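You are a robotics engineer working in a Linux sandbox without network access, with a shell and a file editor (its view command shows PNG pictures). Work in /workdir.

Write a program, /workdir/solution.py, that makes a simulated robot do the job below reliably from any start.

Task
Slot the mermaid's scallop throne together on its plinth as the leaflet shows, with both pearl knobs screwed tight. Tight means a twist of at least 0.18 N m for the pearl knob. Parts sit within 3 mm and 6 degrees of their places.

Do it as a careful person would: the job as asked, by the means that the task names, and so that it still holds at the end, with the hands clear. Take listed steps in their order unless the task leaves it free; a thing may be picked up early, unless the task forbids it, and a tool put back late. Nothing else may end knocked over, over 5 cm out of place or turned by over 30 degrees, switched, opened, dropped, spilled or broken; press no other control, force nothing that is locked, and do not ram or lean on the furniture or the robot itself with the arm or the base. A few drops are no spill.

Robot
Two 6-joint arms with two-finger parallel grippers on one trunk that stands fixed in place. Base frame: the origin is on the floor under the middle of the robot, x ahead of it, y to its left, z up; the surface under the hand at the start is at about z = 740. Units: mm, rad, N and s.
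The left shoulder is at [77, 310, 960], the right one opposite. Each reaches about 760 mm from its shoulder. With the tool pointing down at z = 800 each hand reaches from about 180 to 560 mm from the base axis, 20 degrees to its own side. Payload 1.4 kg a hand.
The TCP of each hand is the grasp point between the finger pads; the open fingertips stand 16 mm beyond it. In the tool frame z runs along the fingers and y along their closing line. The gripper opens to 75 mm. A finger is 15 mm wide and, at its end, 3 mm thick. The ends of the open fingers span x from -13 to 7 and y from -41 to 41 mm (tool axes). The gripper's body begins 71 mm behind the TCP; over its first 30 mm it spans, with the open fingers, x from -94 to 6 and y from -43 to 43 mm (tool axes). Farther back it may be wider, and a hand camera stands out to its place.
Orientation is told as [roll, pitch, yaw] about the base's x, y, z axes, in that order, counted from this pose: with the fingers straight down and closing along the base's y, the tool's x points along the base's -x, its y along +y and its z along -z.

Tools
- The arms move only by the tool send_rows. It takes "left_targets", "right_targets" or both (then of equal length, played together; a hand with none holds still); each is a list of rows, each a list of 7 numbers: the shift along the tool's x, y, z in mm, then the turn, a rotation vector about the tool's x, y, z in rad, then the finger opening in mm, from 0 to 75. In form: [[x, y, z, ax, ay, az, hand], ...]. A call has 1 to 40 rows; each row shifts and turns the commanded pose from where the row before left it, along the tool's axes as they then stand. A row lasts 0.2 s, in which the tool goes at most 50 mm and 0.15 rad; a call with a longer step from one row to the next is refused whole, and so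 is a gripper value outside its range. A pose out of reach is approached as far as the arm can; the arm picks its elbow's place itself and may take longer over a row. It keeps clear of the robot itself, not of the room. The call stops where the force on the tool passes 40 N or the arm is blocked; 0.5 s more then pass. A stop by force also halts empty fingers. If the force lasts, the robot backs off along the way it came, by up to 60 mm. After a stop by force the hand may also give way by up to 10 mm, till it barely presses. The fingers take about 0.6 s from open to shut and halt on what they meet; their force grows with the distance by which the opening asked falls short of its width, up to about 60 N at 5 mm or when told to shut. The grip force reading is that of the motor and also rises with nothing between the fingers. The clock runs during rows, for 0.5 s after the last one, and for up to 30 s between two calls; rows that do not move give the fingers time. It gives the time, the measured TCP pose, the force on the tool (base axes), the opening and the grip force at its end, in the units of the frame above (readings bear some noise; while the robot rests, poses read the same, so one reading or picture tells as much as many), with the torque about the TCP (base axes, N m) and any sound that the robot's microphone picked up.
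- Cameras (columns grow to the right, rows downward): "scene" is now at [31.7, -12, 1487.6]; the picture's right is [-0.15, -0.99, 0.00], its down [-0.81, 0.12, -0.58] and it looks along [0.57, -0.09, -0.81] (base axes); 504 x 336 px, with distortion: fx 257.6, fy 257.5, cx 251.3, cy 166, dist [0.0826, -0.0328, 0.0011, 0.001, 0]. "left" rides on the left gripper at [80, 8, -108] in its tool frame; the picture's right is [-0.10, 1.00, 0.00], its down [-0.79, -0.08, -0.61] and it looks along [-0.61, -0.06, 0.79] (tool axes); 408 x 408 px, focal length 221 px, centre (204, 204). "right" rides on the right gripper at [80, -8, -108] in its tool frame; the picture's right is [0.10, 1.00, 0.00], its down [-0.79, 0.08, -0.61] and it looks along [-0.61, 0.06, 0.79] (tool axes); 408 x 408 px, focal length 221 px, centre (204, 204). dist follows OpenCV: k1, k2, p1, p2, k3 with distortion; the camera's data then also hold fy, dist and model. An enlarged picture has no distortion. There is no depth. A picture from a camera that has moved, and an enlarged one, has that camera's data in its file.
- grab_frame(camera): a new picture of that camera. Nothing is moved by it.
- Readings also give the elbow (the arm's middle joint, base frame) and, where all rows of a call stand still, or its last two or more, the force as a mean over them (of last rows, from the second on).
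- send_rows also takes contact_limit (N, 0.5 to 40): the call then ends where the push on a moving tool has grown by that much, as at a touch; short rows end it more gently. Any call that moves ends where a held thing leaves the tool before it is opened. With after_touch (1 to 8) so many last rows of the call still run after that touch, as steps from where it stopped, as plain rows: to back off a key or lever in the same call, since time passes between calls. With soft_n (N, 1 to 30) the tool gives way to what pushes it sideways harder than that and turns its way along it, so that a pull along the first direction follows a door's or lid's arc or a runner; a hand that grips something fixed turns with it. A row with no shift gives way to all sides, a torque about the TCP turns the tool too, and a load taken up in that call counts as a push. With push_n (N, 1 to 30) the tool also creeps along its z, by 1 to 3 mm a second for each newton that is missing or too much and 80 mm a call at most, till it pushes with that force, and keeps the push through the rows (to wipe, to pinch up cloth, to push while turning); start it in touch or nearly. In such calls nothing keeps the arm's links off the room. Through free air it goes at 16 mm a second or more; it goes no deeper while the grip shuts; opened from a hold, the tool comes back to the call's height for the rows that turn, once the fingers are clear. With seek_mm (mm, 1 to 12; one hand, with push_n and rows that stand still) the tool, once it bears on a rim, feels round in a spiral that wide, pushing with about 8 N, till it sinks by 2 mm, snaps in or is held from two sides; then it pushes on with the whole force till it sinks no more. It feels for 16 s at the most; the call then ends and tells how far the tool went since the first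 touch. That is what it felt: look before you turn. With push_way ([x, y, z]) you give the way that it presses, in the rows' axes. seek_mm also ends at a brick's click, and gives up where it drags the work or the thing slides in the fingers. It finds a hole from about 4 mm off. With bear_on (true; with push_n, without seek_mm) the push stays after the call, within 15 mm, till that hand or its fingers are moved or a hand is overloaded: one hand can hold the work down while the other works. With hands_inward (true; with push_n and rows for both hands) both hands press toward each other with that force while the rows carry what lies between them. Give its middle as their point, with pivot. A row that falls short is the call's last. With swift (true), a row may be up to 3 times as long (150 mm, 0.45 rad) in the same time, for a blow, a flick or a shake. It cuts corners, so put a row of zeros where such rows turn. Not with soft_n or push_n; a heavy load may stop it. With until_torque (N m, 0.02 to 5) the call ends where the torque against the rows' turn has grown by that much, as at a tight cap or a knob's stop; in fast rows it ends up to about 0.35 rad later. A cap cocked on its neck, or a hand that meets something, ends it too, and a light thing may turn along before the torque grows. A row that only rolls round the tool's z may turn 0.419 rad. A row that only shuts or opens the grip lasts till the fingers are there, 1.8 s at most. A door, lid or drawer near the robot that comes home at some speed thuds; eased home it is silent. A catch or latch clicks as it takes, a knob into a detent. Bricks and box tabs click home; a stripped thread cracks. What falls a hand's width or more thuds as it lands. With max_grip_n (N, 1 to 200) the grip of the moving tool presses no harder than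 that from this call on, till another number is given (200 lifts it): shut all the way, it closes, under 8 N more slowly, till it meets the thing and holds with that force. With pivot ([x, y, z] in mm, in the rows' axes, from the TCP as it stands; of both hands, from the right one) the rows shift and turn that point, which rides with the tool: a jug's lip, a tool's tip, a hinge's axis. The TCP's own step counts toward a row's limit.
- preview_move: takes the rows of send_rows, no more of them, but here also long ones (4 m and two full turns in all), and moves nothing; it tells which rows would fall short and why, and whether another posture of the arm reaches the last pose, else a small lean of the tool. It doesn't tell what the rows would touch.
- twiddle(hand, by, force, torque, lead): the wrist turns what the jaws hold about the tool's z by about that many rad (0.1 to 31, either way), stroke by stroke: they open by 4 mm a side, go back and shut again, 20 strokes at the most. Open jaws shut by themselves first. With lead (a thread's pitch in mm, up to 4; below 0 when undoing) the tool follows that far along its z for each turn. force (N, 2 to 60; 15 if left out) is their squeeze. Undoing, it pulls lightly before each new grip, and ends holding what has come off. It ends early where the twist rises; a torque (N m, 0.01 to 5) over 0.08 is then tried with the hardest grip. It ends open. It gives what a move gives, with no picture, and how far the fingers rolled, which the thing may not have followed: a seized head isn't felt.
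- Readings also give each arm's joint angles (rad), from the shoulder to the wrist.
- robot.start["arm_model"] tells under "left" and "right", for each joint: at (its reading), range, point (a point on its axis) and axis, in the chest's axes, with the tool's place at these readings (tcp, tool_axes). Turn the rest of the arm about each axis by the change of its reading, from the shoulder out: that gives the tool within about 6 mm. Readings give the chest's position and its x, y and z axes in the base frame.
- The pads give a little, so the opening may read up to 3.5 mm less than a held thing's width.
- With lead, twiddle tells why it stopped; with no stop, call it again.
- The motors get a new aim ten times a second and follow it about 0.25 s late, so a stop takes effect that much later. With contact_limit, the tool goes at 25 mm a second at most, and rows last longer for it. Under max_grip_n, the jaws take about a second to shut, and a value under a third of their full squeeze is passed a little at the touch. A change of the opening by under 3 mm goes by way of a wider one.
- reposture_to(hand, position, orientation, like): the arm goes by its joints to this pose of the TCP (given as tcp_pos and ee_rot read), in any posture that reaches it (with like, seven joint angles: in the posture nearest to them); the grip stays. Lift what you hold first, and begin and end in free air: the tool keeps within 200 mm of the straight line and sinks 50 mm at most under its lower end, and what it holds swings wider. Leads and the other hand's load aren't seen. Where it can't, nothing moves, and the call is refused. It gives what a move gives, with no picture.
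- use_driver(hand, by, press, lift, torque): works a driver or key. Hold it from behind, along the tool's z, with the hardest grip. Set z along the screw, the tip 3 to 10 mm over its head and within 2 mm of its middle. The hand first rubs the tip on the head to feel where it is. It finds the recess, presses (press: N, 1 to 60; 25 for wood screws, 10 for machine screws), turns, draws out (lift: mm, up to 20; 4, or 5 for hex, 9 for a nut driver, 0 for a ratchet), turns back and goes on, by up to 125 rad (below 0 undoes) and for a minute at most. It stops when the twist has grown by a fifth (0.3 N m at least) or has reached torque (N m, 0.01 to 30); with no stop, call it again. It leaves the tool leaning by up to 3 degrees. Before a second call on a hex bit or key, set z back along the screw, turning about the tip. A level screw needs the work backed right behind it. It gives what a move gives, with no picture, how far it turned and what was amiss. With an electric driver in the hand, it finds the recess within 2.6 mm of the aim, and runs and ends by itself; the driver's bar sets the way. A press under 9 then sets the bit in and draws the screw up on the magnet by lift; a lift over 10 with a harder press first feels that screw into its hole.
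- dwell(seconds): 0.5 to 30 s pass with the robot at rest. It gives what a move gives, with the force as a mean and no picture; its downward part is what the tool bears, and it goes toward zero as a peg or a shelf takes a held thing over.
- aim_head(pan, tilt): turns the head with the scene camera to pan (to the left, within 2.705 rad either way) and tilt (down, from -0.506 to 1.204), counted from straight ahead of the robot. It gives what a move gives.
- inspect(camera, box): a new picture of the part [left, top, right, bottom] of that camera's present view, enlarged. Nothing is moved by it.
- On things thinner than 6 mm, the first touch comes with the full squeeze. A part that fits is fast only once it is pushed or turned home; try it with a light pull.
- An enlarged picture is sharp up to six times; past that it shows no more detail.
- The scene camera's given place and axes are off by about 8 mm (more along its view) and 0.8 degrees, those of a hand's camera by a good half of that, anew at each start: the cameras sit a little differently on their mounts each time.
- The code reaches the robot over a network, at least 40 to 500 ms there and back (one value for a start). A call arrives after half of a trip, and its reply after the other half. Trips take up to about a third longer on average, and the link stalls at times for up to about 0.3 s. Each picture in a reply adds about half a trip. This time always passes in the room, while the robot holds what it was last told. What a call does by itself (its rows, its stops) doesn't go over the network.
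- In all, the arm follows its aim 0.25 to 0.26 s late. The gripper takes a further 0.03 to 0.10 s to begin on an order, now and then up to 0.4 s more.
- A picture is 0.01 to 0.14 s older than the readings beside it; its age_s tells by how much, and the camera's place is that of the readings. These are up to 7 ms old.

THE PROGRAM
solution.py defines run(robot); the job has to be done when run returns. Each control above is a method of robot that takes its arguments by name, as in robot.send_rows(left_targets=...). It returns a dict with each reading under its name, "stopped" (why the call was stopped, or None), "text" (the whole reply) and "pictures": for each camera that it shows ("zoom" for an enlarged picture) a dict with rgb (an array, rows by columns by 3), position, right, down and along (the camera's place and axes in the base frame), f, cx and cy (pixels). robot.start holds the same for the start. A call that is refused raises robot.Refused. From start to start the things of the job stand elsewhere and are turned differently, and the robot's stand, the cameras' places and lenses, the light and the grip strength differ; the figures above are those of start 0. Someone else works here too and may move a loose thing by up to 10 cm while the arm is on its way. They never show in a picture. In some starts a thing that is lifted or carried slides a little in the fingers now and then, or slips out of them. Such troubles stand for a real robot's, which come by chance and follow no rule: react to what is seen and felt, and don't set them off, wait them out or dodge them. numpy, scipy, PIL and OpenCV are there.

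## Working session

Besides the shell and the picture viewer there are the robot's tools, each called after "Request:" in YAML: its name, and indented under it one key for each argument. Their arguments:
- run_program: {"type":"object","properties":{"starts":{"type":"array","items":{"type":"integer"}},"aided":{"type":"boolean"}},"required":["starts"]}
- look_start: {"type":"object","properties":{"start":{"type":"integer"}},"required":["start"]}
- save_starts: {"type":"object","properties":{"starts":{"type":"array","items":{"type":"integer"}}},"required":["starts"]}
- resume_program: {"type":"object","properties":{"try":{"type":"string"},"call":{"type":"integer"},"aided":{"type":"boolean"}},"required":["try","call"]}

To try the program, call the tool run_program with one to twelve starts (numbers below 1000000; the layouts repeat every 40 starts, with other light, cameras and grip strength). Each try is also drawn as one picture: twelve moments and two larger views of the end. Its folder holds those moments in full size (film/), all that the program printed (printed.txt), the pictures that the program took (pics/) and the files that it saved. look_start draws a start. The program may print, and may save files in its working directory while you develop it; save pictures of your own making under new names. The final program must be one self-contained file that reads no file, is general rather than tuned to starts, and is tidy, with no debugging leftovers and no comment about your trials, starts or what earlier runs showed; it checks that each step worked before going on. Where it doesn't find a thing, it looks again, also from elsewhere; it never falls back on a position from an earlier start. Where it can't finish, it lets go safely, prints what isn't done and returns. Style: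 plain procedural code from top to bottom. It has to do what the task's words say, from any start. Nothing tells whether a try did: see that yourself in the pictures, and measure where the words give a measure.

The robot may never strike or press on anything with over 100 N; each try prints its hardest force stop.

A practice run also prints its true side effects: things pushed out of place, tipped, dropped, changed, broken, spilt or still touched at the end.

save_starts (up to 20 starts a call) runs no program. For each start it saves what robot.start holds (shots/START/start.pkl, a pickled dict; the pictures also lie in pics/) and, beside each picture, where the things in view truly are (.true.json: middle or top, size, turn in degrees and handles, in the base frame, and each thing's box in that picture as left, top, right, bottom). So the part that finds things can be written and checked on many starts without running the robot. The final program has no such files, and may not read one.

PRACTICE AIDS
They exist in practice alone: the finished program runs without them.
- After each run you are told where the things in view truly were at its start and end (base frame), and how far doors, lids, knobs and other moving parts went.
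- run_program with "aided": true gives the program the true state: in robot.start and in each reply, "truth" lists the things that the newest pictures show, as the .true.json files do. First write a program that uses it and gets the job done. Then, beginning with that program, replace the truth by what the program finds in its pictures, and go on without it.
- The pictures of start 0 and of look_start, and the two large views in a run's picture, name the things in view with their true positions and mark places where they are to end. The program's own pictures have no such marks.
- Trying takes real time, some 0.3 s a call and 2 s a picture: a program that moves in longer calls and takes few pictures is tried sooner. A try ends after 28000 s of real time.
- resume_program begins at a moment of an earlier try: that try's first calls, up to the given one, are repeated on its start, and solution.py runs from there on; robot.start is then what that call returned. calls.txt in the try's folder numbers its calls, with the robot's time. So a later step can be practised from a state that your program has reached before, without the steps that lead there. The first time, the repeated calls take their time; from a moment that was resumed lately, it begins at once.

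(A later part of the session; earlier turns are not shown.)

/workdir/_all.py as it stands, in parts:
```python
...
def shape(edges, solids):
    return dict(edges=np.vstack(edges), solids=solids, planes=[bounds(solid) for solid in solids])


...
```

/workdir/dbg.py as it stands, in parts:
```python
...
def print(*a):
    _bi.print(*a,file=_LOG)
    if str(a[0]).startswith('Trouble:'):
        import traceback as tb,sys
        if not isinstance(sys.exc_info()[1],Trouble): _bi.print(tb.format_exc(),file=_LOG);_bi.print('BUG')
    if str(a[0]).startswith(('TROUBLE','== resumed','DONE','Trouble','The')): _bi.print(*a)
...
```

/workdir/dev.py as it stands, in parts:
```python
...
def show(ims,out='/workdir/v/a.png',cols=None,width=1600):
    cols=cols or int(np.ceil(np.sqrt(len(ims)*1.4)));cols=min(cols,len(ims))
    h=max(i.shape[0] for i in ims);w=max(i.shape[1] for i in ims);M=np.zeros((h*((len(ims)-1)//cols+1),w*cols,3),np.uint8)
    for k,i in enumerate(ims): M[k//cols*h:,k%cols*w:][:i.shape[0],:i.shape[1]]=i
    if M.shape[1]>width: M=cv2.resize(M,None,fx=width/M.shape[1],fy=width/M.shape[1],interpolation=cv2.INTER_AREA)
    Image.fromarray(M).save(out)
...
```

Request:
run_program:
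  starts: [25,65,26,24]

```text
start 25: the program ran to its end; ended at 458 s after 234 calls; force stops 0; side effects: none; picture: runs/043_start25/film.png
truly, at the start (base frame, mm): throne plinth middle [353.0, -43.0, 789.0], turned -105.0 degrees; teal side panel middle [374.0, -397.0, 783.0], turned -102.0 degrees; blue cross rail middle [292.0, -379.0, 763.0], turned -102.0 degrees; teal side panel middle [415.0, -406.0, 783.0], turned -102.0 degrees; blue cross rail middle [333.0, -388.0, 763.0], turned -102.0 degrees; throne seat middle [283.0, -221.0, 751.0], turned -29.0 degrees; pink shell rib middle [439.0, 325.0, 808.0], turned -99.0 degrees; yellow shell rib middle [462.0, 202.0, 803.0], turned -99.0 degrees; yellow shell rib middle [337.0, 222.0, 803.0], turned -99.0 degrees; orange shell rib middle [394.0, 311.0, 792.0], turned -99.0 degrees; orange shell rib middle [477.0, 298.0, 792.0], turned -99.0 degrees; purple shell rib middle [420.0, 209.0, 780.0], turned -99.0 degrees; purple shell rib middle [353.0, 320.0, 780.0], turned -99.0 degrees; red velvet cushion middle [451.0, 88.0, 749.0], turned -7.0 degrees; pearl knob middle [294.0, 107.0, 752.0], turned 13.0 degrees; pearl knob middle [221.0, 55.0, 752.0], turned -57.0 degrees
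truly, at the end (base frame, mm): throne plinth middle [341.0, -34.0, 789.0], turned -100.0 degrees; throne seat middle [342.0, -34.0, 831.0], turned -100.0 degrees; pink shell rib middle [439.0, 325.0, 808.0], turned -99.0 degrees; yellow shell rib middle [462.0, 202.0, 803.0], turned -99.0 degrees; yellow shell rib middle [337.0, 222.0, 803.0], turned -99.0 degrees; orange shell rib middle [394.0, 311.0, 792.0], turned -99.0 degrees; orange shell rib middle [477.0, 298.0, 792.0], turned -99.0 degrees; purple shell rib middle [420.0, 209.0, 780.0], turned -99.0 degrees; purple shell rib middle [353.0, 320.0, 780.0], turned -99.0 degrees; red velvet cushion middle [276.0, 372.0, 749.0], turned 54.0 degrees; pearl knob middle [294.0, 107.0, 752.0], turned 13.0 degrees; pearl knob middle [434.0, -231.0, 752.0], turned 3.0 degrees; throne leaflet middle [602.0, -151.0, 873.0], turned -100.0 degrees; rib rack middle [406.0, 255.0, 751.0], turned -99.0 degrees; tail fabric middle [328.0, 464.0, 748.0], turned -13.0 degrees; hair yarn middle [457.0, 449.0, 748.0], turned -4.0 degrees
DONE [456s #234]

start 65: the program ran to its end; ended at 424 s after 255 calls; force stops 0; side effects: none; picture: runs/043_start65/film.png
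truly, at the start (base frame, mm): throne plinth middle [353.0, -43.0, 789.0], turned -105.0 degrees; teal side panel middle [374.0, -397.0, 783.0], turned -102.0 degrees; blue cross rail middle [292.0, -379.0, 763.0], turned -102.0 degrees; teal side panel middle [415.0, -406.0, 783.0], turned -102.0 degrees; blue cross rail middle [333.0, -388.0, 763.0], turned -102.0 degrees; throne seat middle [283.0, -221.0, 751.0], turned -29.0 degrees; pink shell rib middle [439.0, 325.0, 808.0], turned -99.0 degrees; yellow shell rib middle [462.0, 202.0, 803.0], turned -99.0 degrees; yellow shell rib middle [337.0, 222.0, 803.0], turned -99.0 degrees; orange shell rib middle [394.0, 311.0, 792.0], turned -99.0 degrees; orange shell rib middle [477.0, 298.0, 792.0], turned -99.0 degrees; purple shell rib middle [420.0, 209.0, 780.0], turned -99.0 degrees; purple shell rib middle [353.0, 320.0, 780.0], turned -99.0 degrees; red velvet cushion middle [451.0, 88.0, 749.0], turned -7.0 degrees; pearl knob middle [294.0, 107.0, 752.0], turned 13.0 degrees; pearl knob middle [221.0, 55.0, 752.0], turned -57.0 degrees
truly, at the end (base frame, mm): throne plinth middle [317.0, -30.0, 789.0], turned -107.0 degrees; throne seat middle [318.0, -30.0, 831.0], turned -107.0 degrees; pink shell rib middle [439.0, 325.0, 808.0], turned -99.0 degrees; yellow shell rib middle [462.0, 202.0, 803.0], turned -99.0 degrees; yellow shell rib middle [337.0, 222.0, 803.0], turned -99.0 degrees; orange shell rib middle [394.0, 311.0, 792.0], turned -99.0 degrees; orange shell rib middle [477.0, 298.0, 792.0], turned -99.0 degrees; purple shell rib middle [420.0, 209.0, 780.0], turned -99.0 degrees; purple shell rib middle [353.0, 320.0, 780.0], turned -99.0 degrees; red velvet cushion middle [281.0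, 376.0, 749.0], turned 54.0 degrees; pearl knob middle [294.0, 107.0, 752.0], turned 13.0 degrees; pearl knob middle [246.0, 216.0, 752.0], turned -147.0 degrees; throne leaflet middle [602.0, -151.0, 873.0], turned -100.0 degrees; rib rack middle [406.0, 255.0, 751.0], turned -99.0 degrees; tail fabric middle [328.0, 464.0, 748.0], turned -13.0 degrees; hair yarn middle [457.0, 449.0, 748.0], turned -4.0 degrees
DONE [423s #255]

start 26: the program ran to its end; ended at 643 s after 355 calls; force stops 0; side effects: none; picture: runs/043_start26/film.png
truly, at the start (base frame, mm): throne plinth middle [457.0, -93.0, 789.0], turned -94.0 degrees; teal side panel middle [509.0, -415.0, 783.0], turned -87.0 degrees; blue cross rail middle [426.0, -420.0, 763.0], turned -87.0 degrees; teal side panel middle [551.0, -413.0, 783.0], turned -87.0 degrees; blue cross rail middle [468.0, -418.0, 763.0], turned -87.0 degrees; throne seat middle [406.0, -292.0, 751.0], turned 0.0 degrees; pink shell rib middle [545.0, 290.0, 808.0], turned -99.0 degrees; yellow shell rib middle [568.0, 167.0, 803.0], turned -99.0 degrees; yellow shell rib middle [443.0, 187.0, 803.0], turned -99.0 degrees; orange shell rib middle [500.0, 275.0, 792.0], turned -99.0 degrees; orange shell rib middle [583.0, 262.0, 792.0], turned -99.0 degrees; purple shell rib middle [526.0, 173.0, 780.0], turned -99.0 degrees; purple shell rib middle [459.0, 285.0, 780.0], turned -99.0 degrees; red velvet cushion middle [546.0, 73.0, 749.0], turned -25.0 degrees; pearl knob middle [362.0, 35.0, 752.0], turned -63.0 degrees; pearl knob middle [308.0, 2.0, 752.0], turned -153.0 degrees
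truly, at the end (base frame, mm): throne plinth middle [359.0, 5.0, 789.0], turned -70.0 degrees; throne seat middle [359.0, 4.0, 831.0], turned -71.0 degrees; yellow shell rib middle [492.0, 191.0, 803.0], turned -102.0 degrees; yellow shell rib middle [367.0, 219.0, 803.0], turned -102.0 degrees; purple shell rib middle [451.0, 200.0, 780.0], turned -102.0 degrees; red velvet cushion middle [380.0, -152.0, 749.0], turned -51.0 degrees; pearl knob middle [277.0, -176.0, 752.0], turned -92.0 degrees; pearl knob middle [303.0, -415.0, 752.0], turned -155.0 degrees; rib rack middle [440.0, 247.0, 751.0], turned -102.0 degrees; throne leaflet middle [716.0, -147.0, 873.0], turned -99.0 degrees; tail fabric middle [434.0, 429.0, 748.0], turned -13.0 degrees; panel rack middle [488.0, -417.0, 748.0], turned -86.0 degrees
Trouble: the seat is not quite in its place
DONE [642s #355]

start 24: the program ran to its end; ended at 1086 s after 799 calls; force stops 0; side effects: none; picture: runs/043_start24/film.png
truly, at the start (base frame, mm): throne plinth middle [374.0, -62.0, 789.0], turned -99.0 degrees; teal side panel middle [426.0, -403.0, 783.0], turned -92.0 degrees; blue cross rail middle [342.0, -401.0, 763.0], turned -92.0 degrees; teal side panel middle [468.0, -405.0, 783.0], turned -92.0 degrees; blue cross rail middle [384.0, -402.0, 763.0], turned -92.0 degrees; throne seat middle [357.0, -265.0, 751.0], turned 5.0 degrees; pink shell rib middle [474.0, 290.0, 808.0], turned -99.0 degrees; yellow shell rib middle [497.0, 167.0, 803.0], turned -99.0 degrees; yellow shell rib middle [372.0, 187.0, 803.0], turned -99.0 degrees; orange shell rib middle [429.0, 275.0, 792.0], turned -99.0 degrees; orange shell rib middle [512.0, 262.0, 792.0], turned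 -99.0 degrees; purple shell rib middle [455.0, 173.0, 780.0], turned -99.0 degrees; purple shell rib middle [388.0, 285.0, 780.0], turned -99.0 degrees; red velvet cushion middle [473.0, 66.0, 749.0], turned -7.0 degrees; pearl knob middle [309.0, 104.0, 752.0], turned 133.0 degrees; pearl knob middle [240.0, -182.0, 752.0], turned -8.0 degrees
truly, at the end (base frame, mm): throne plinth middle [293.0, -43.0, 789.0], turned -67.0 degrees; teal side panel middle [275.0, -2.0, 785.0], turned 23.0 degrees; blue cross rail middle [319.0, -33.0, 805.0], turned 112.0 degrees; teal side panel middle [310.0, -85.0, 785.0], turned 23.0 degrees; blue cross rail middle [267.0, -55.0, 805.0], turned 112.0 degrees; throne seat middle [362.0, -251.0, 751.0], turned 179.0 degrees; pink shell rib middle [474.0, 290.0, 808.0], turned -99.0 degrees; yellow shell rib middle [497.0, 167.0, 803.0], turned -99.0 degrees; yellow shell rib middle [372.0, 187.0, 803.0], turned -99.0 degrees; orange shell rib middle [429.0, 275.0, 792.0], turned -99.0 degrees; orange shell rib middle [512.0, 262.0, 792.0], turned -99.0 degrees; purple shell rib middle [455.0, 173.0, 780.0], turned -99.0 degrees; purple shell rib middle [388.0, 285.0, 780.0], turned -99.0 degrees; red velvet cushion middle [299.0, 232.0, 749.0], turned 55.0 degrees; pearl knob middle [309.0, 104.0, 752.0], turned 133.0 degrees; pearl knob middle [248.0, -407.0, 752.0], turned -68.0 degrees
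Trouble: the seat does not go in
Trouble: the seat does not go in
Trouble: the seat does not go in
Trouble: the seat does not go in
Trouble: the seat does not go in
Trouble: the seat does not go in
Trouble: the seat does not go in
Trouble: the seat does not go in
TROUBLE [1060s #786] Trouble('the attempts are used up')
```

```bash
cd /workdir; for s in 25 65 26 24; do echo "#### $s"; grep -A3 "SEAT MERIT" runs/043_start$s/log.txt | cut -c1-260 | head -3; done; sed -n '/STEP 6/,$p' runs/043_start24/log.txt | cut -c1-190 | head -120
```

```text
#### 25
SEAT MERIT None [array([  21.7,  -54.3,  -13. ,  -47.9,  -47.7,  -42.8,  -81.8,  -39.4, -114.6,  -37.8]), array([ 74.7, -21. ,  86. ,  -7.7,  98.8,   5.1,  90.2,  17.4,  74.2,  29.4])]
TAKE [376s #189] seat right tilt 0 reach [98.1]
    travel [384s #190] right [-4.  -3.9 -2.1 -0.3 -0.1 -0.3]
#### 65
SEAT MERIT None [array([  22.9,  -53.8,  -11.8,  -47.4,  -46.4,  -42.4,  -80.3,  -39. , -113. ,  -37.4]), array([ 74.9, -21.3,  86.3,  -8. ,  99.1,   4.8,  90. ,  17.2,  74. ,  29.1])]
TAKE [342s #200] seat right tilt 0 reach [97.9]
    travel [348s #201] right [ 3.3  0.9 -3.9  0.1 -0.1 -0.6]
#### 26
SEAT MERIT (np.float64(28.130164629363563), 'right') [array([ -96.6, -141. , -118.2, -118.2, -140.6,  -97.1, -163.5,  -78. , -186.5,  -61.2]), array([ 111.6, -110.7,  105.9, -109. ,   76.9, -107.4,   47.6, -106. ,   16.7, -105.1])]
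TAKE [437s #229] seat right tilt 0 reach [84.4]
    travel [444s #230] right [-0.4  1.6 -1.2 -0.  -0.3 -0.3]
#### 24
SEAT MERIT (np.float64(32.17381162884597), 'right') [array([ -44.4,  -77.3,  -59.8,  -59.8,  -77. ,  -44.8,  -95.6,  -32.7, -115.5,  -23.4]), array([  82.1, -107.6,  104.4, -104.6,   95.5, -101.6,   69.6,  -98.8,   43.8,  -96.3])]
TAKE [338s #193] seat right tilt 0 reach [106.2]
    travel [344s #194] right [ 1.2  0.8 -1.9 -0.   0.2  0. ]
STEP 6 fit seat
SEAT MERIT (np.float64(32.17381162884597), 'right') [array([ -44.4,  -77.3,  -59.8,  -59.8,  -77. ,  -44.8,  -95.6,  -32.7, -115.5,  -23.4]), array([  82.1, -107.6,  104.4, -104.6,   95.5, -
TAKE [338s #193] seat right tilt 0 reach [106.2]
    travel [344s #194] right [ 1.2  0.8 -1.9 -0.   0.2  0. ]
    spot seat share [74]  [ 353.  -243.4] 8.1
    sight right True 0.17 share [65] sd [0.1 0.1 0.2 0.1 0.2 0.1] err [10.  10.8 -0.9] [-0.6 -1.9  2.3] 
   at grip [347s #198] [ 1.   0.1  0.2  0.  -0.   0.3]
   taken [350s #200] width 21.5 lag [3.7 0.4 4.7] z 27.4
    travel [357s #201] right [-2.6 -3.7 -1.2  0.  -0.4 -0.1]
    sight right True 0.56 share [81] sd [0.6 0.5 0.6 0.4 0.4 0.1] err [11.7 10.4  0.1] [-1.  -1.3  2.2] 
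     bring 203 F [0. 0. 0.] want [0. 0. 0.] miss [ 1.1 -0.1 -0.5] ang [-0.1 -0.2 -0.1] lag [ 5.1  1.1 -0.7]
     bring 204 F [ 0.   0.  -2.5] want [0. 0. 0.] miss [ 2.2  1.  -0.1] ang [ 0.1 -0.2 -0.2] lag [ 3.   1.9 -6.1]
     bring 205 F [0. 0. 0.] want [0. 0. 0.] miss [-0.6 -0.2  0.7] ang [-0.1  0.1 -0.1] lag [ 5.   0.6 -1.3]
TAKE [365s #207] seat right tilt 0 reach [87.8]
    travel [373s #208] right [ 1.1  3.2 -0.4  0.1 -0.1  0.8]
    spot plate rack share [59]  [ 417.8 -392.2] -90.4
    sight right True 0.16 share [68] sd [0.2 0.1 0.2 0.1 0.1 0.1] err [13.   9.6  0.4] [-0.8 -1.8  2.1] 
    remeasure seat True share [61 57]  [-0.6  0.1  0.1 -0.   0.1 -0.1] o25
   at grip [376s #212] [ 0.4 -0.6 -2.   0.1 -0.  -0.1]
   taken [379s #214] width 21.5 lag [ 4.1 -0.3  6.6] z 40.5
    travel [384s #215] right [-1.7  0.5  1.5 -0.4 -0.   0.4]
    spot plinth share [74]  [298.5 -35.3] -66.0
    sight right False inf share [92] sd [0.8 0.9 0.9 0.3 0.3 0.1] err [ 5.2 14.2 -0.5] [-0.1 -2.   1.9] o26
    in_hand seat [58.] [ 1.1 -0.1  0.2 -0.4 -0.4  0.3] o27
   gauged [384s #217] [-1.3 -3.8 52.7] [ 7.2  0.5 -0.5]
     bring 218 F [0. 0. 0.] want [ 0.  -3.3 39.9] miss [-0.1 -0.6 -0.2] ang [ 8.   0.2 -0.1] lag [ 1.5 -1.1  1.7]
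     bring 219 F [0. 0. 0.] want [ 0.  -3.3 30.9] miss [ 0.4 -0.3  1.4] ang [ 7.9 -0.2  0.4] lag [ 1.7 -0.9  0.3]
    spot plinth share [67]  [298.4 -35.3] -66.0
    sight right False inf share [95] sd [0.8 0.9 1.5 0.4 0.3 0.1] err [ 5.3 14.1 -0.2] [-0.1 -2.   1.9] o28
    in_hand seat [59.] [ 0.   0.   0.1  0.  -0.  -0. ] o29
   gauged [386s #221] [ 0.5 -3.7 32.2] [ 7.9 -0.2  0.3]
     bring 222 F [0. 0. 0.] want [ 0.  -3.3 26.9] miss [ 0.1 -0.4  0.6] ang [ 8.1 -0.1  0.1] lag [ 2.1 -0.7 -0.3]
     bring 223 F [0. 0. 0.] want [ 0.  -3.3 25.4] miss [ 0.5 -0.2 -0.7] ang [ 7.9 -0.1 -0. ] lag [ 2.1 -0.3  0.4]
     bring 224 F [ 0.  0. -2.] want [ -0. -38.  17.] miss [ 0.6 -0.2  0.2] ang [ 8.  -0.1 -0. ] lag [ 1.7  0.5 -3.6]
     bring 225 F [-0.8  2.5 -2. ] want [ -0. -35.  16.] miss [-3.   4.6  0.2] ang [8.9 1.  0.3] lag [13.9 11.   1.2]
     bring 226 F [ 0.8  2.  -2. ] want [ -0. -35.  14.] miss [-2.1  4.9  1.7] ang [7.  0.7 0.5] lag [12.5  0.4 -2.4]
     bring 227 F [ 0.   0.5 -2. ] want [ -0. -35.   9.] miss [-3.   4.   4.1] ang [1.4 1.2 0.2] lag [ 4.3 -0.6 -8.7]
     wiggled [-3.1  3.2  6.5  0.9  0.8 -0.2]
     bring 229 F [0. 0. 0.] want [-3.1  3.2  6.5] miss [0.3 0.2 0.9] ang [ 1.   0.7 -0.4] lag [ 1.8 -0.1 -0.5]
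     bring 231 F [0. 0. 0.] want [ 0.  -3.3 39.9] miss [-0.1 -0.   3.4] ang [7.8 0.1 0.2] lag [2.1 0.1 4.3]
     bring 232 F [0. 0. 0.] want [ 0.  -3.3 30.9] miss [-1.2  0.7  3.8] ang [ 8.5  0.3 -0.3] lag [ 2.  -0.8  0.2]
    spot plinth share [67]  [298.5 -35.1] -66.0
    sight right False inf share [77] sd [0.8 0.9 1.5 0.4 0.4 0.1] err [ 5.2 14.  -0.1] [-0.1 -2.   1.9] o30
    in_hand seat [56.] [ 1.2 -0.3  0.3 -1.8 -7.4 -1. ] o31
   gauged [405s #234] [-2.5 -3.4 35.6] [6.6 7.6 1.3]
     bring 235 F [0. 0. 0.] want [-0.  -3.3 26.9] miss [ 0.5 -0.9 -2.8] ang [ 8.2 -0.2  0.1] lag [ 2.8 -0.2  3. ]
     bring 236 F [0. 0. 0.] want [-0.  -3.3 25.4] miss [0.5 0.6 0.4] ang [ 8.1 -0.  -0. ] lag [2.1 0.  2.6]
     bring 237 F [ 0.  0. -2.] want [ -0. -38.  17.] miss [-1.3  0.9  0.6] ang [8.2 0.1 0.1] lag [ 1.4 -0.5 -2.4]
     bring 238 F [ 0.8  2.5 -2. ] want [ -0. -35.  16.] miss [-0.3  2.9  1.9] ang [8.4 0.2 0.4] lag [14.4  5.   1.3]
     bring 239 F [-0.8  2.  -2. ] want [ -0. -35.  14.] miss [-2.1  3.8  3.5] ang [7.2 0.5 0.4] lag [10.7 10.9 -3.2]
     bring 240 F [-0.   0.5 -2. ] want [  0. -35.   9.] miss [-2.   3.3  7.2] ang [0.9 0.6 0.1] lag [ 3.9  1.3 -9.5]
     bring 241 F [0. 0. 0.] want [-2.1  3.3 16.7] miss [-0.2 -0.7  0.8] ang [0.8 0.5 0.1] lag [2.8 0.1 1.8]
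     bring 243 F [0. 0. 0.] want [-0.4 -3.2 39.9] miss [-1.4  0.7  2.6] ang [ 7.9  0.3 -0.1] lag [ 2.3 -0.1  5. ]
     bring 244 F [0. 0. 0.] want [-0.4 -3.2 30.9] miss [-0.3  1.2  3.3] ang [ 8.5  0.2 -0.1] lag [ 1.5 -0.6  1.4]
    spot plinth share [73]  [298.5 -35. ] -65.9
    sight right False inf share [0] sd [1.5 1.5 1.5 0.5 0.5 0.5] err [ 4.7 14.6 -0.1] [-0.1 -1.9  2. ] o32
    in_hand seat [59.] [-0.1 -0.1  0.3 -0.1 -0.6 -0.1] o33
   gauged [420s #246] [-0.9 -2.  33.9] [8.4 0.8 0. ]
     bring 247 F [0. 0. 0.] want [-0.4 -3.2 26.9] miss [0.1 0.1 0.1] ang [8.1 0.3 0. ] lag [ 1.4 -0.4  1.3]
     bring 248 F [0. 0. 0.] want [-0.4 -3.2 25.4] miss [ 0.2 -0.3 -0.2] ang [7.9 0.  0.1] lag [ 1.6 -0.2  1.6]
     bring 249 F [ 0.  0. -2.] want [ -0.4 -37.9  17. ] miss [-1.7  0.3  0.8] ang [8.1 0.2 0.1] lag [ 1.7 -0.8 -3.6]
     bring 250 F [-0.8  2.5 -2. ] want [  0. -35.  16.] miss [-3.3  1.4  1.5] ang [8.5 0.4 0.4] lag [14.7 12.1 -0.1]
     bring 251 F [ 0.8  2.  -2. ] want [ -0. -35.  14.] miss [-2.3  2.1  3.6] ang [ 7.2 -0.   0.6] lag [13.5  1.5 -3.6]
     bring 252 F [ 0.   0.5 -2. ] want [ -0. -35.   9.] miss [-2.5  0.9  6.8] ang [ 0.5  0.8 -0. ] lag [ 5.5  1.8 -9.7]
     bring 253 F [0. 0. 0.] want [-2.4  0.9 16.1] miss [-0.4 -0.7  1. ] ang [ 0.4  0.8 -0. ] lag [ 2.4 -0.3  0.7]
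     bring 255 F [0. 0. 0.] want [ 0.8 -3.9 39.9] miss [-0.2  1.7  3.5] ang [7.9 0.  0. ] lag [ 1.4 -0.3  5.4]
     bring 256 F [0. 0. 0.] want [ 0.8 -3.9 30.9] miss [-1.2 -0.4  3. ] ang [8.4 0.  0.1] lag [ 2.4 -1.2  2.2]
    spot plinth share [72]  [298.4 -35. ] -65.9
    sight right False inf share [0] sd [1.5 1.5 1.5 0.5 0.5 0.5] err [ 4.7 14.6 -0.1] [-0.1 -1.9  2. ] o34
    in_hand seat [59.] [ 0.2  0.  -0.1  0.2 -0.5 -0.1] o35
   gauged [434s #258] [-0.5 -4.2 33.8] [8.5 0.5 0.3]
     bring 259 F [0. 0. 0.] want [ 0.8 -3.9 26.9] miss [0.2 0.5 1.2] ang [8.4 0.2 0.2] lag [ 2.1 -1.2  0.8]
     bring 260 F [0. 0. 0.] want [ 0.8 -3.9 25.4] miss [ 0.5 -0.7 -0.7] ang [ 7.9 -0.1 -0.2] lag [ 2.4 -0.4  1.5]
     bring 261 F [ 0.  0. -2.] want [  0.8 -38.6  17. ] miss [-0.8  0.7  0.4] ang [ 8.1 -0.  -0.2] lag [ 1.7 -0.  -3.2]
     bring 262 F [ 0.8  2.5 -2. ] want [ -0. -35.  16.] miss [0.5 0.7 1.6] ang [ 8.  -0.   0.6] lag [16.2  5.7  0.9]
     bring 263 F [-0.8  2.  -2. ] want [  0. -35.  14.] miss [-2.6  3.4  3.3] ang [6.8 0.3 0.6] lag [11.2  9.7 -3.9]
     bring 264 F [ 0.   0.5 -2. ] want [ -0. -35.   9.] miss [-2.8  2.3  7.3] ang [0.8 0.6 0.3] lag [  5.5   0.4 -10.7]
     bring 265 F [0. 0. 0.] want [-2.9  2.3 16.8] miss [ 0.6 -0.8  0.9] ang [0.7 0.6 0.4] lag [2.9 0.4 0.7]
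     bring 267 F [0. 0. 0.] want [ 0.9 -3.5 39.9] miss [-0.1  0.6  1.8] ang [ 7.7 -0.1 -0.2] lag [ 2.  -0.5  5.9]
     bring 268 F [0. 0. 0.] want [ 0.9 -3.5 30.9] miss [-1.2 -0.2  1.8] ang [ 8.5 -0.   0.2] lag [ 3.  -1.5  3.9]
    spot plinth share [73]  [298.4 -35.1] -65.9
    sight right False inf share [0] sd [1.5 1.5 1.5 0.5 0.5 0.5] err [ 4.6 14.7 -0.1] [-0.1 -1.9  2. ] o36
    in_hand seat [59.] [-0.1 -0.1  0.2 -0.1 -0.4  0.2] o37
   gauged [448s #270] [-0.8 -3.5 32.5] [8.4 0.4 0.1]
     bring 271 F [0. 0. 0.] want [ 0.9 -3.5 26.9] miss [0. 0. 2.] ang [ 8.4  0.5 -0.1] lag [ 3.  -1.1  1.7]
     bring 272 F [0. 0. 0.] want [ 0.9 -3.5 25.4] miss [ 0.9 -1.2 -2.1] ang [ 7.8 -0.4  0.1] lag [ 3.7 -0.1  3.9]
     bring 273 F [ 0.  0. -2.] want [  0.9 -38.1  17. ] miss [ 0.1 -1.4  1. ] ang [ 7.7 -0.1  0. ] lag [ 4.5  1.6 -1. ]
     bring 274 F [-0.8  2.5 -2. ] want [ -0. -35.  16.] miss [-3.9  5.2  1.9] ang [8.9 0.9 0.2] lag [13.7 10.7  1.3]
     bring 275 F [0. 0. 0.] want [-4.   4.8 23.3] miss [-1.2 -1.   1.3] ang [8.8 0.7 0.4] lag [ 5.1 -1.   2.6]
     bring 277 F [0. 0. 0.] want [ 0.8 -4.  39.9] miss [-1.1  1.8  0.5] ang [ 8.4  0.2 -0.1] lag [ 2.9 -1.9  6.1]
     bring 278 F [0. 0. 0.] want [ 0.8 -4.  30.9] miss [ 1.7 -0.8  3.2] ang [ 8.2  0.  -0.1] lag [3.  0.2 2.7]
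    spot plinth share [67]  [298.6 -35.1] -66.0
    sight right False inf share [89] sd [1.5 0.9 1.5 0.4 0.4 0.2] err [ 4.7 14.7 -0.1] [-0.1 -1.9  2. ] o38
    in_hand seat [63.] [-0.   0.1  0.1  0.   0.  -0. ] o39
   gauged [459s #280] [ 2.5 -5.  34. ] [ 8.2 -0.  -0. ]
     bring 281 F [0. 0. 0.] want [ 0.8 -4.  26.9] miss [ 1.2 -0.6 -0.3] ang [ 7.7 -0.3  0. ] lag [3.1 1.3 3.2]
     bring 282 F [0. 0. 0.] want [ 0.8 -4.  25.4] miss [-0.6  1.1  0. ] ang [ 8.2  0.1 -0. ] lag [2.4 0.4 3. ]
     bring 283 F [ 0.  0. -2.] want [  0.8 -38.6  17. ] miss [-1.4  0.8  0.8] ang [8.3 0.2 0.1] lag [ 2.   0.1 -2.4]
     bring 284 F [ 0.8  2.5 -2. ] want [ -0. -35.  16.] miss [-0.3  2.4  2. ] ang [8.5 0.1 0.5] lag [15.2  5.6  1.4]
     bring 285 F [-0.8  2.  -2. ] want [  0. -35.  14.] miss [-2.2  2.5  3.5] ang [7.1 0.7 0.7] lag [12.2 11.5 -2.8]
     bring 286 F [-0.   0.5 -2. ] want [  0. -35.   9.] miss [-1.   2.5  8.2] ang [1.  0.3 0.5] lag [  4.8   2.5 -10.3]
     bring 287 F [0. 0. 0.] want [-1.3  2.5 17.8] miss [-0.3 -0.7  0.5] ang [0.8 0.5 0.6] lag [3.1 0.4 2.6]
Trouble: the seat does not go in
LOOK [471s #288]
== state trouble288 [471s #288] real 919
    travel [482s #293] right [ 5.   0.7 -1.1  0.7  1.   0.3]
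    travel [488s #297] right [-0.9  3.9  1.  -0.5 -0.1  0.8]
    spot plinth share [73]  [298.6 -35.2] -66.0
    sight right False inf share [89] sd [1.5 1.  1.5 0.3 0.4 0.4] err [ 4.6 14.8 -0.5] [-0.1 -1.9  2. ] o40
    in_hand seat [59.] [-1.   0.2  2.3  1.1  3.1  0.7] o41
   gauged [488s #299] [-1.3 -6.8 49.3] [ 8.8 -2.8 -1.7]
     bring 300 F [0. 0. 0.] want [ 0.  -3.3 39.9] miss [-0.8  0.9 -0.7] ang [ 7.9 -0.3  0.6] lag [ 3.4 -0.9  2.5]
     bring 301 F [0. 0. 0.] want [ 0.  -3.3 30.9] miss [0.8 0.4 1.1] ang [ 8.1 -0.2  0.2] lag [ 2.9 -0.6  1.4]
    spot plinth share [69]  [298.4 -35. ] -65.9
    sight right False inf share [66] sd [1.5 0.9 1.5 0.4 0.4 0.2] err [ 4.9 14.5 -0.3] [-0.1 -1.9  2. ] o42
    in_hand seat [62.] [-0.1 -0.   0.2 -0.1 -0.2  0.1] o43
   gauged [491s #303] [-0.3 -3.5 31.4] [8.9 0.  0.3]
     bring 304 F [0. 0. 0.] want [ 0.  -3.3 26.9] miss [-1.3 -0.3 -0.1] ang [ 8.4  0.2 -0. ] lag [ 3.8 -1.5  1.3]
     bring 305 F [0. 0. 0.] want [ 0.  -3.3 25.4] miss [ 0.6 -1.2 -1. ] ang [ 7.7 -0.1  0. ] lag [ 4.6 -0.6  2.5]
     bring 306 F [ 0.  0. -2.] want [  0. -38.  17.] miss [-0.5  0.2  0. ] ang [ 7.7  0.3 -0.2] lag [ 4.3  0.1 -1.3]
```

View /workdir/runs/043_start24/film.png

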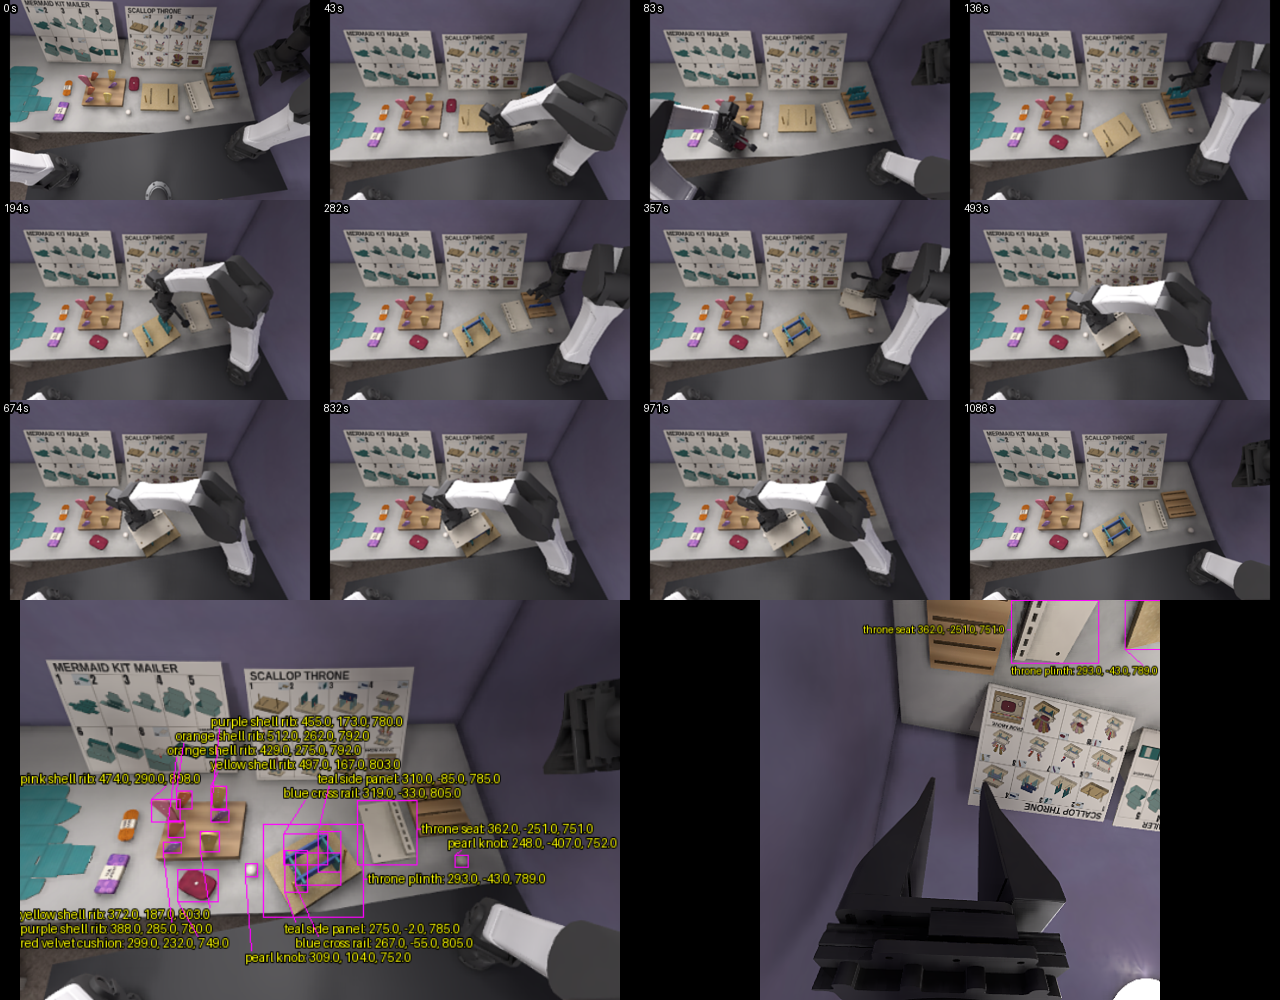

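```bash
cd /workdir; ls runs/043_start24/pics | sed -n '1,400p' | grep -E "^(21[0-9]|22[0-9]|23[0-9])" | tr '\n' ' '; python3 - <<'EOF'
from dev import *
R='runs/043_start24/'
import glob
ims=[np.array(Image.open(R+f).convert('RGB')) for f in ('o028_0.jpg','o029_0.jpg','o031_0.jpg')]
for n in (221,234,246):
    f=sorted(glob.glob(R+f'pics/{n}_*.png'))[0];im=np.array(Image.open(f).convert('RGB'));print(f,im.shape);ims.append(cv2.resize(im,None,fx=816/im.shape[1],fy=816/im.shape[1]))
show(ims,cols=3,width=2000)
EOF
```

```text
218_zoom.json 218_zoom.png 219_zoom.json 219_zoom.png 224_zoom.json 224_zoom.png 225_zoom.json 225_zoom.png 227_zoom.json 227_zoom.png 228_zoom.json 228_zoom.png 235_zoom.json 235_zoom.png Traceback (most recent call last):
  File "<stdin>", line 6, in <module>
IndexError: list index out of range
```

View /workdir/v/a.png

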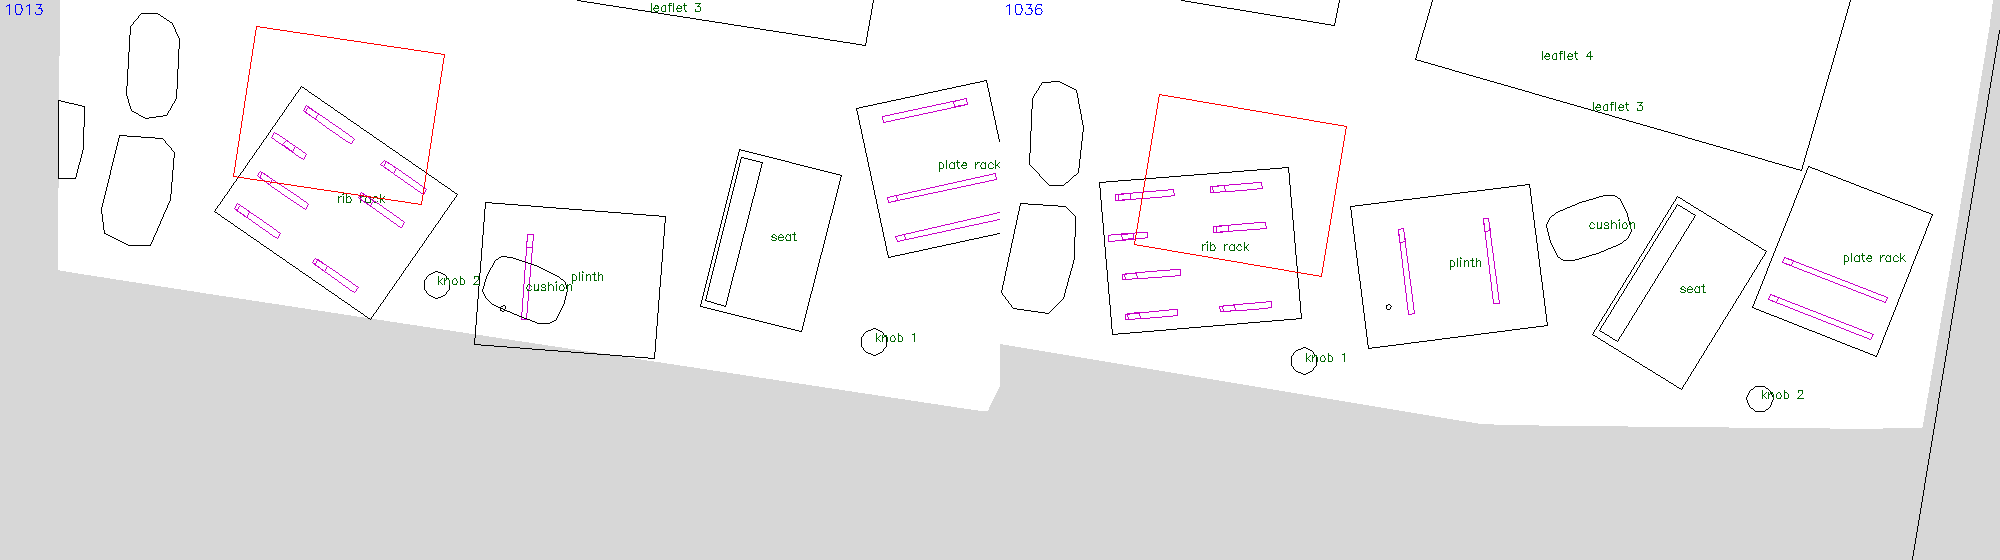

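```bash
cd /workdir; ls runs/043_start24/pics | grep png | sed -n '60,110p' | tr '\n' ' '; sed -n '212,236p' runs/043_start24/calls.txt | tr '\n' ';'; python3 - <<'EOF'
from dev import *
R='runs/043_start24/'
import glob,json
ims=[np.array(Image.open(R+f).convert('RGB')) for f in ('o028_0.jpg','o029_0.jpg','o031_0.jpg')]
fs=[f for f in sorted(glob.glob(R+'pics/*zoom.png')) if int(f.split('/')[-1].split('_')[0])>260 and Image.open(f).size[0]!=Image.open(f).size[1]]
for f in fs[:6]:
    im=np.array(Image.open(f).convert('RGB'));print(f,im.shape);ims.append(cv2.resize(im,None,fx=816/im.shape[1],fy=816/im.shape[1]))
show(ims,cols=3,width=2000)
EOF
```

```text
228_zoom.png 235_zoom.png 242_zoom.png 243_zoom.png 250_zoom.png 251_zoom.png 254_zoom.png 255_zoom.png 268_zoom.png 269_zoom.png 280_zoom.png 281_zoom.png 293_zoom.png 294_zoom.png 306_zoom.png 307_zoom.png 316_zoom.png 317_zoom.png 332_zoom.png 333_zoom.png 334_zoom.png 336_zoom.png 337_zoom.png 340_zoom.png 341_zoom.png 351_zoom.png 352_zoom.png 361_zoom.png 362_zoom.png 373_zoom.png 374_zoom.png 383_zoom.png 384_zoom.png 393_zoom.png 394_zoom.png 407_zoom.png 408_zoom.png 409_zoom.png 411_zoom.png 412_zoom.png 415_zoom.png 416_zoom.png 426_zoom.png 427_zoom.png 436_zoom.png 437_zoom.png 446_zoom.png 447_zoom.png 457_zoom.png 458_zoom.png 467_zoom.png 212 376.2 s send_rows;213 377.4 s send_rows;214 379.4 s send_rows;215 383.5 s send_rows;216 383.6 s inspect;217 383.8 s inspect;218 385.4 s send_rows;219 386.4 s send_rows;220 386.6 s inspect;221 386.8 s inspect;222 388.0 s send_rows;223 388.8 s send_rows;224 390.0 s send_rows;225 392.5 s send_rows;226 394.1 s send_rows;227 395.9 s send_rows;228 399.3 s send_rows;229 400.8 s send_rows;230 402.8 s send_rows;231 404.2 s send_rows;232 405.4 s send_rows;233 405.5 s inspect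;234 405.8 s inspect;235 407.2 s send_rows;236 408.0 s send_rows;runs/043_start24/pics/268_zoom.png (332, 504, 3)
runs/043_start24/pics/280_zoom.png (332, 504, 3)
runs/043_start24/pics/293_zoom.png (332, 504, 3)
runs/043_start24/pics/306_zoom.png (332, 504, 3)
runs/043_start24/pics/316_zoom.png (332, 504, 3)
runs/043_start24/pics/332_zoom.png (332, 504, 3)
```

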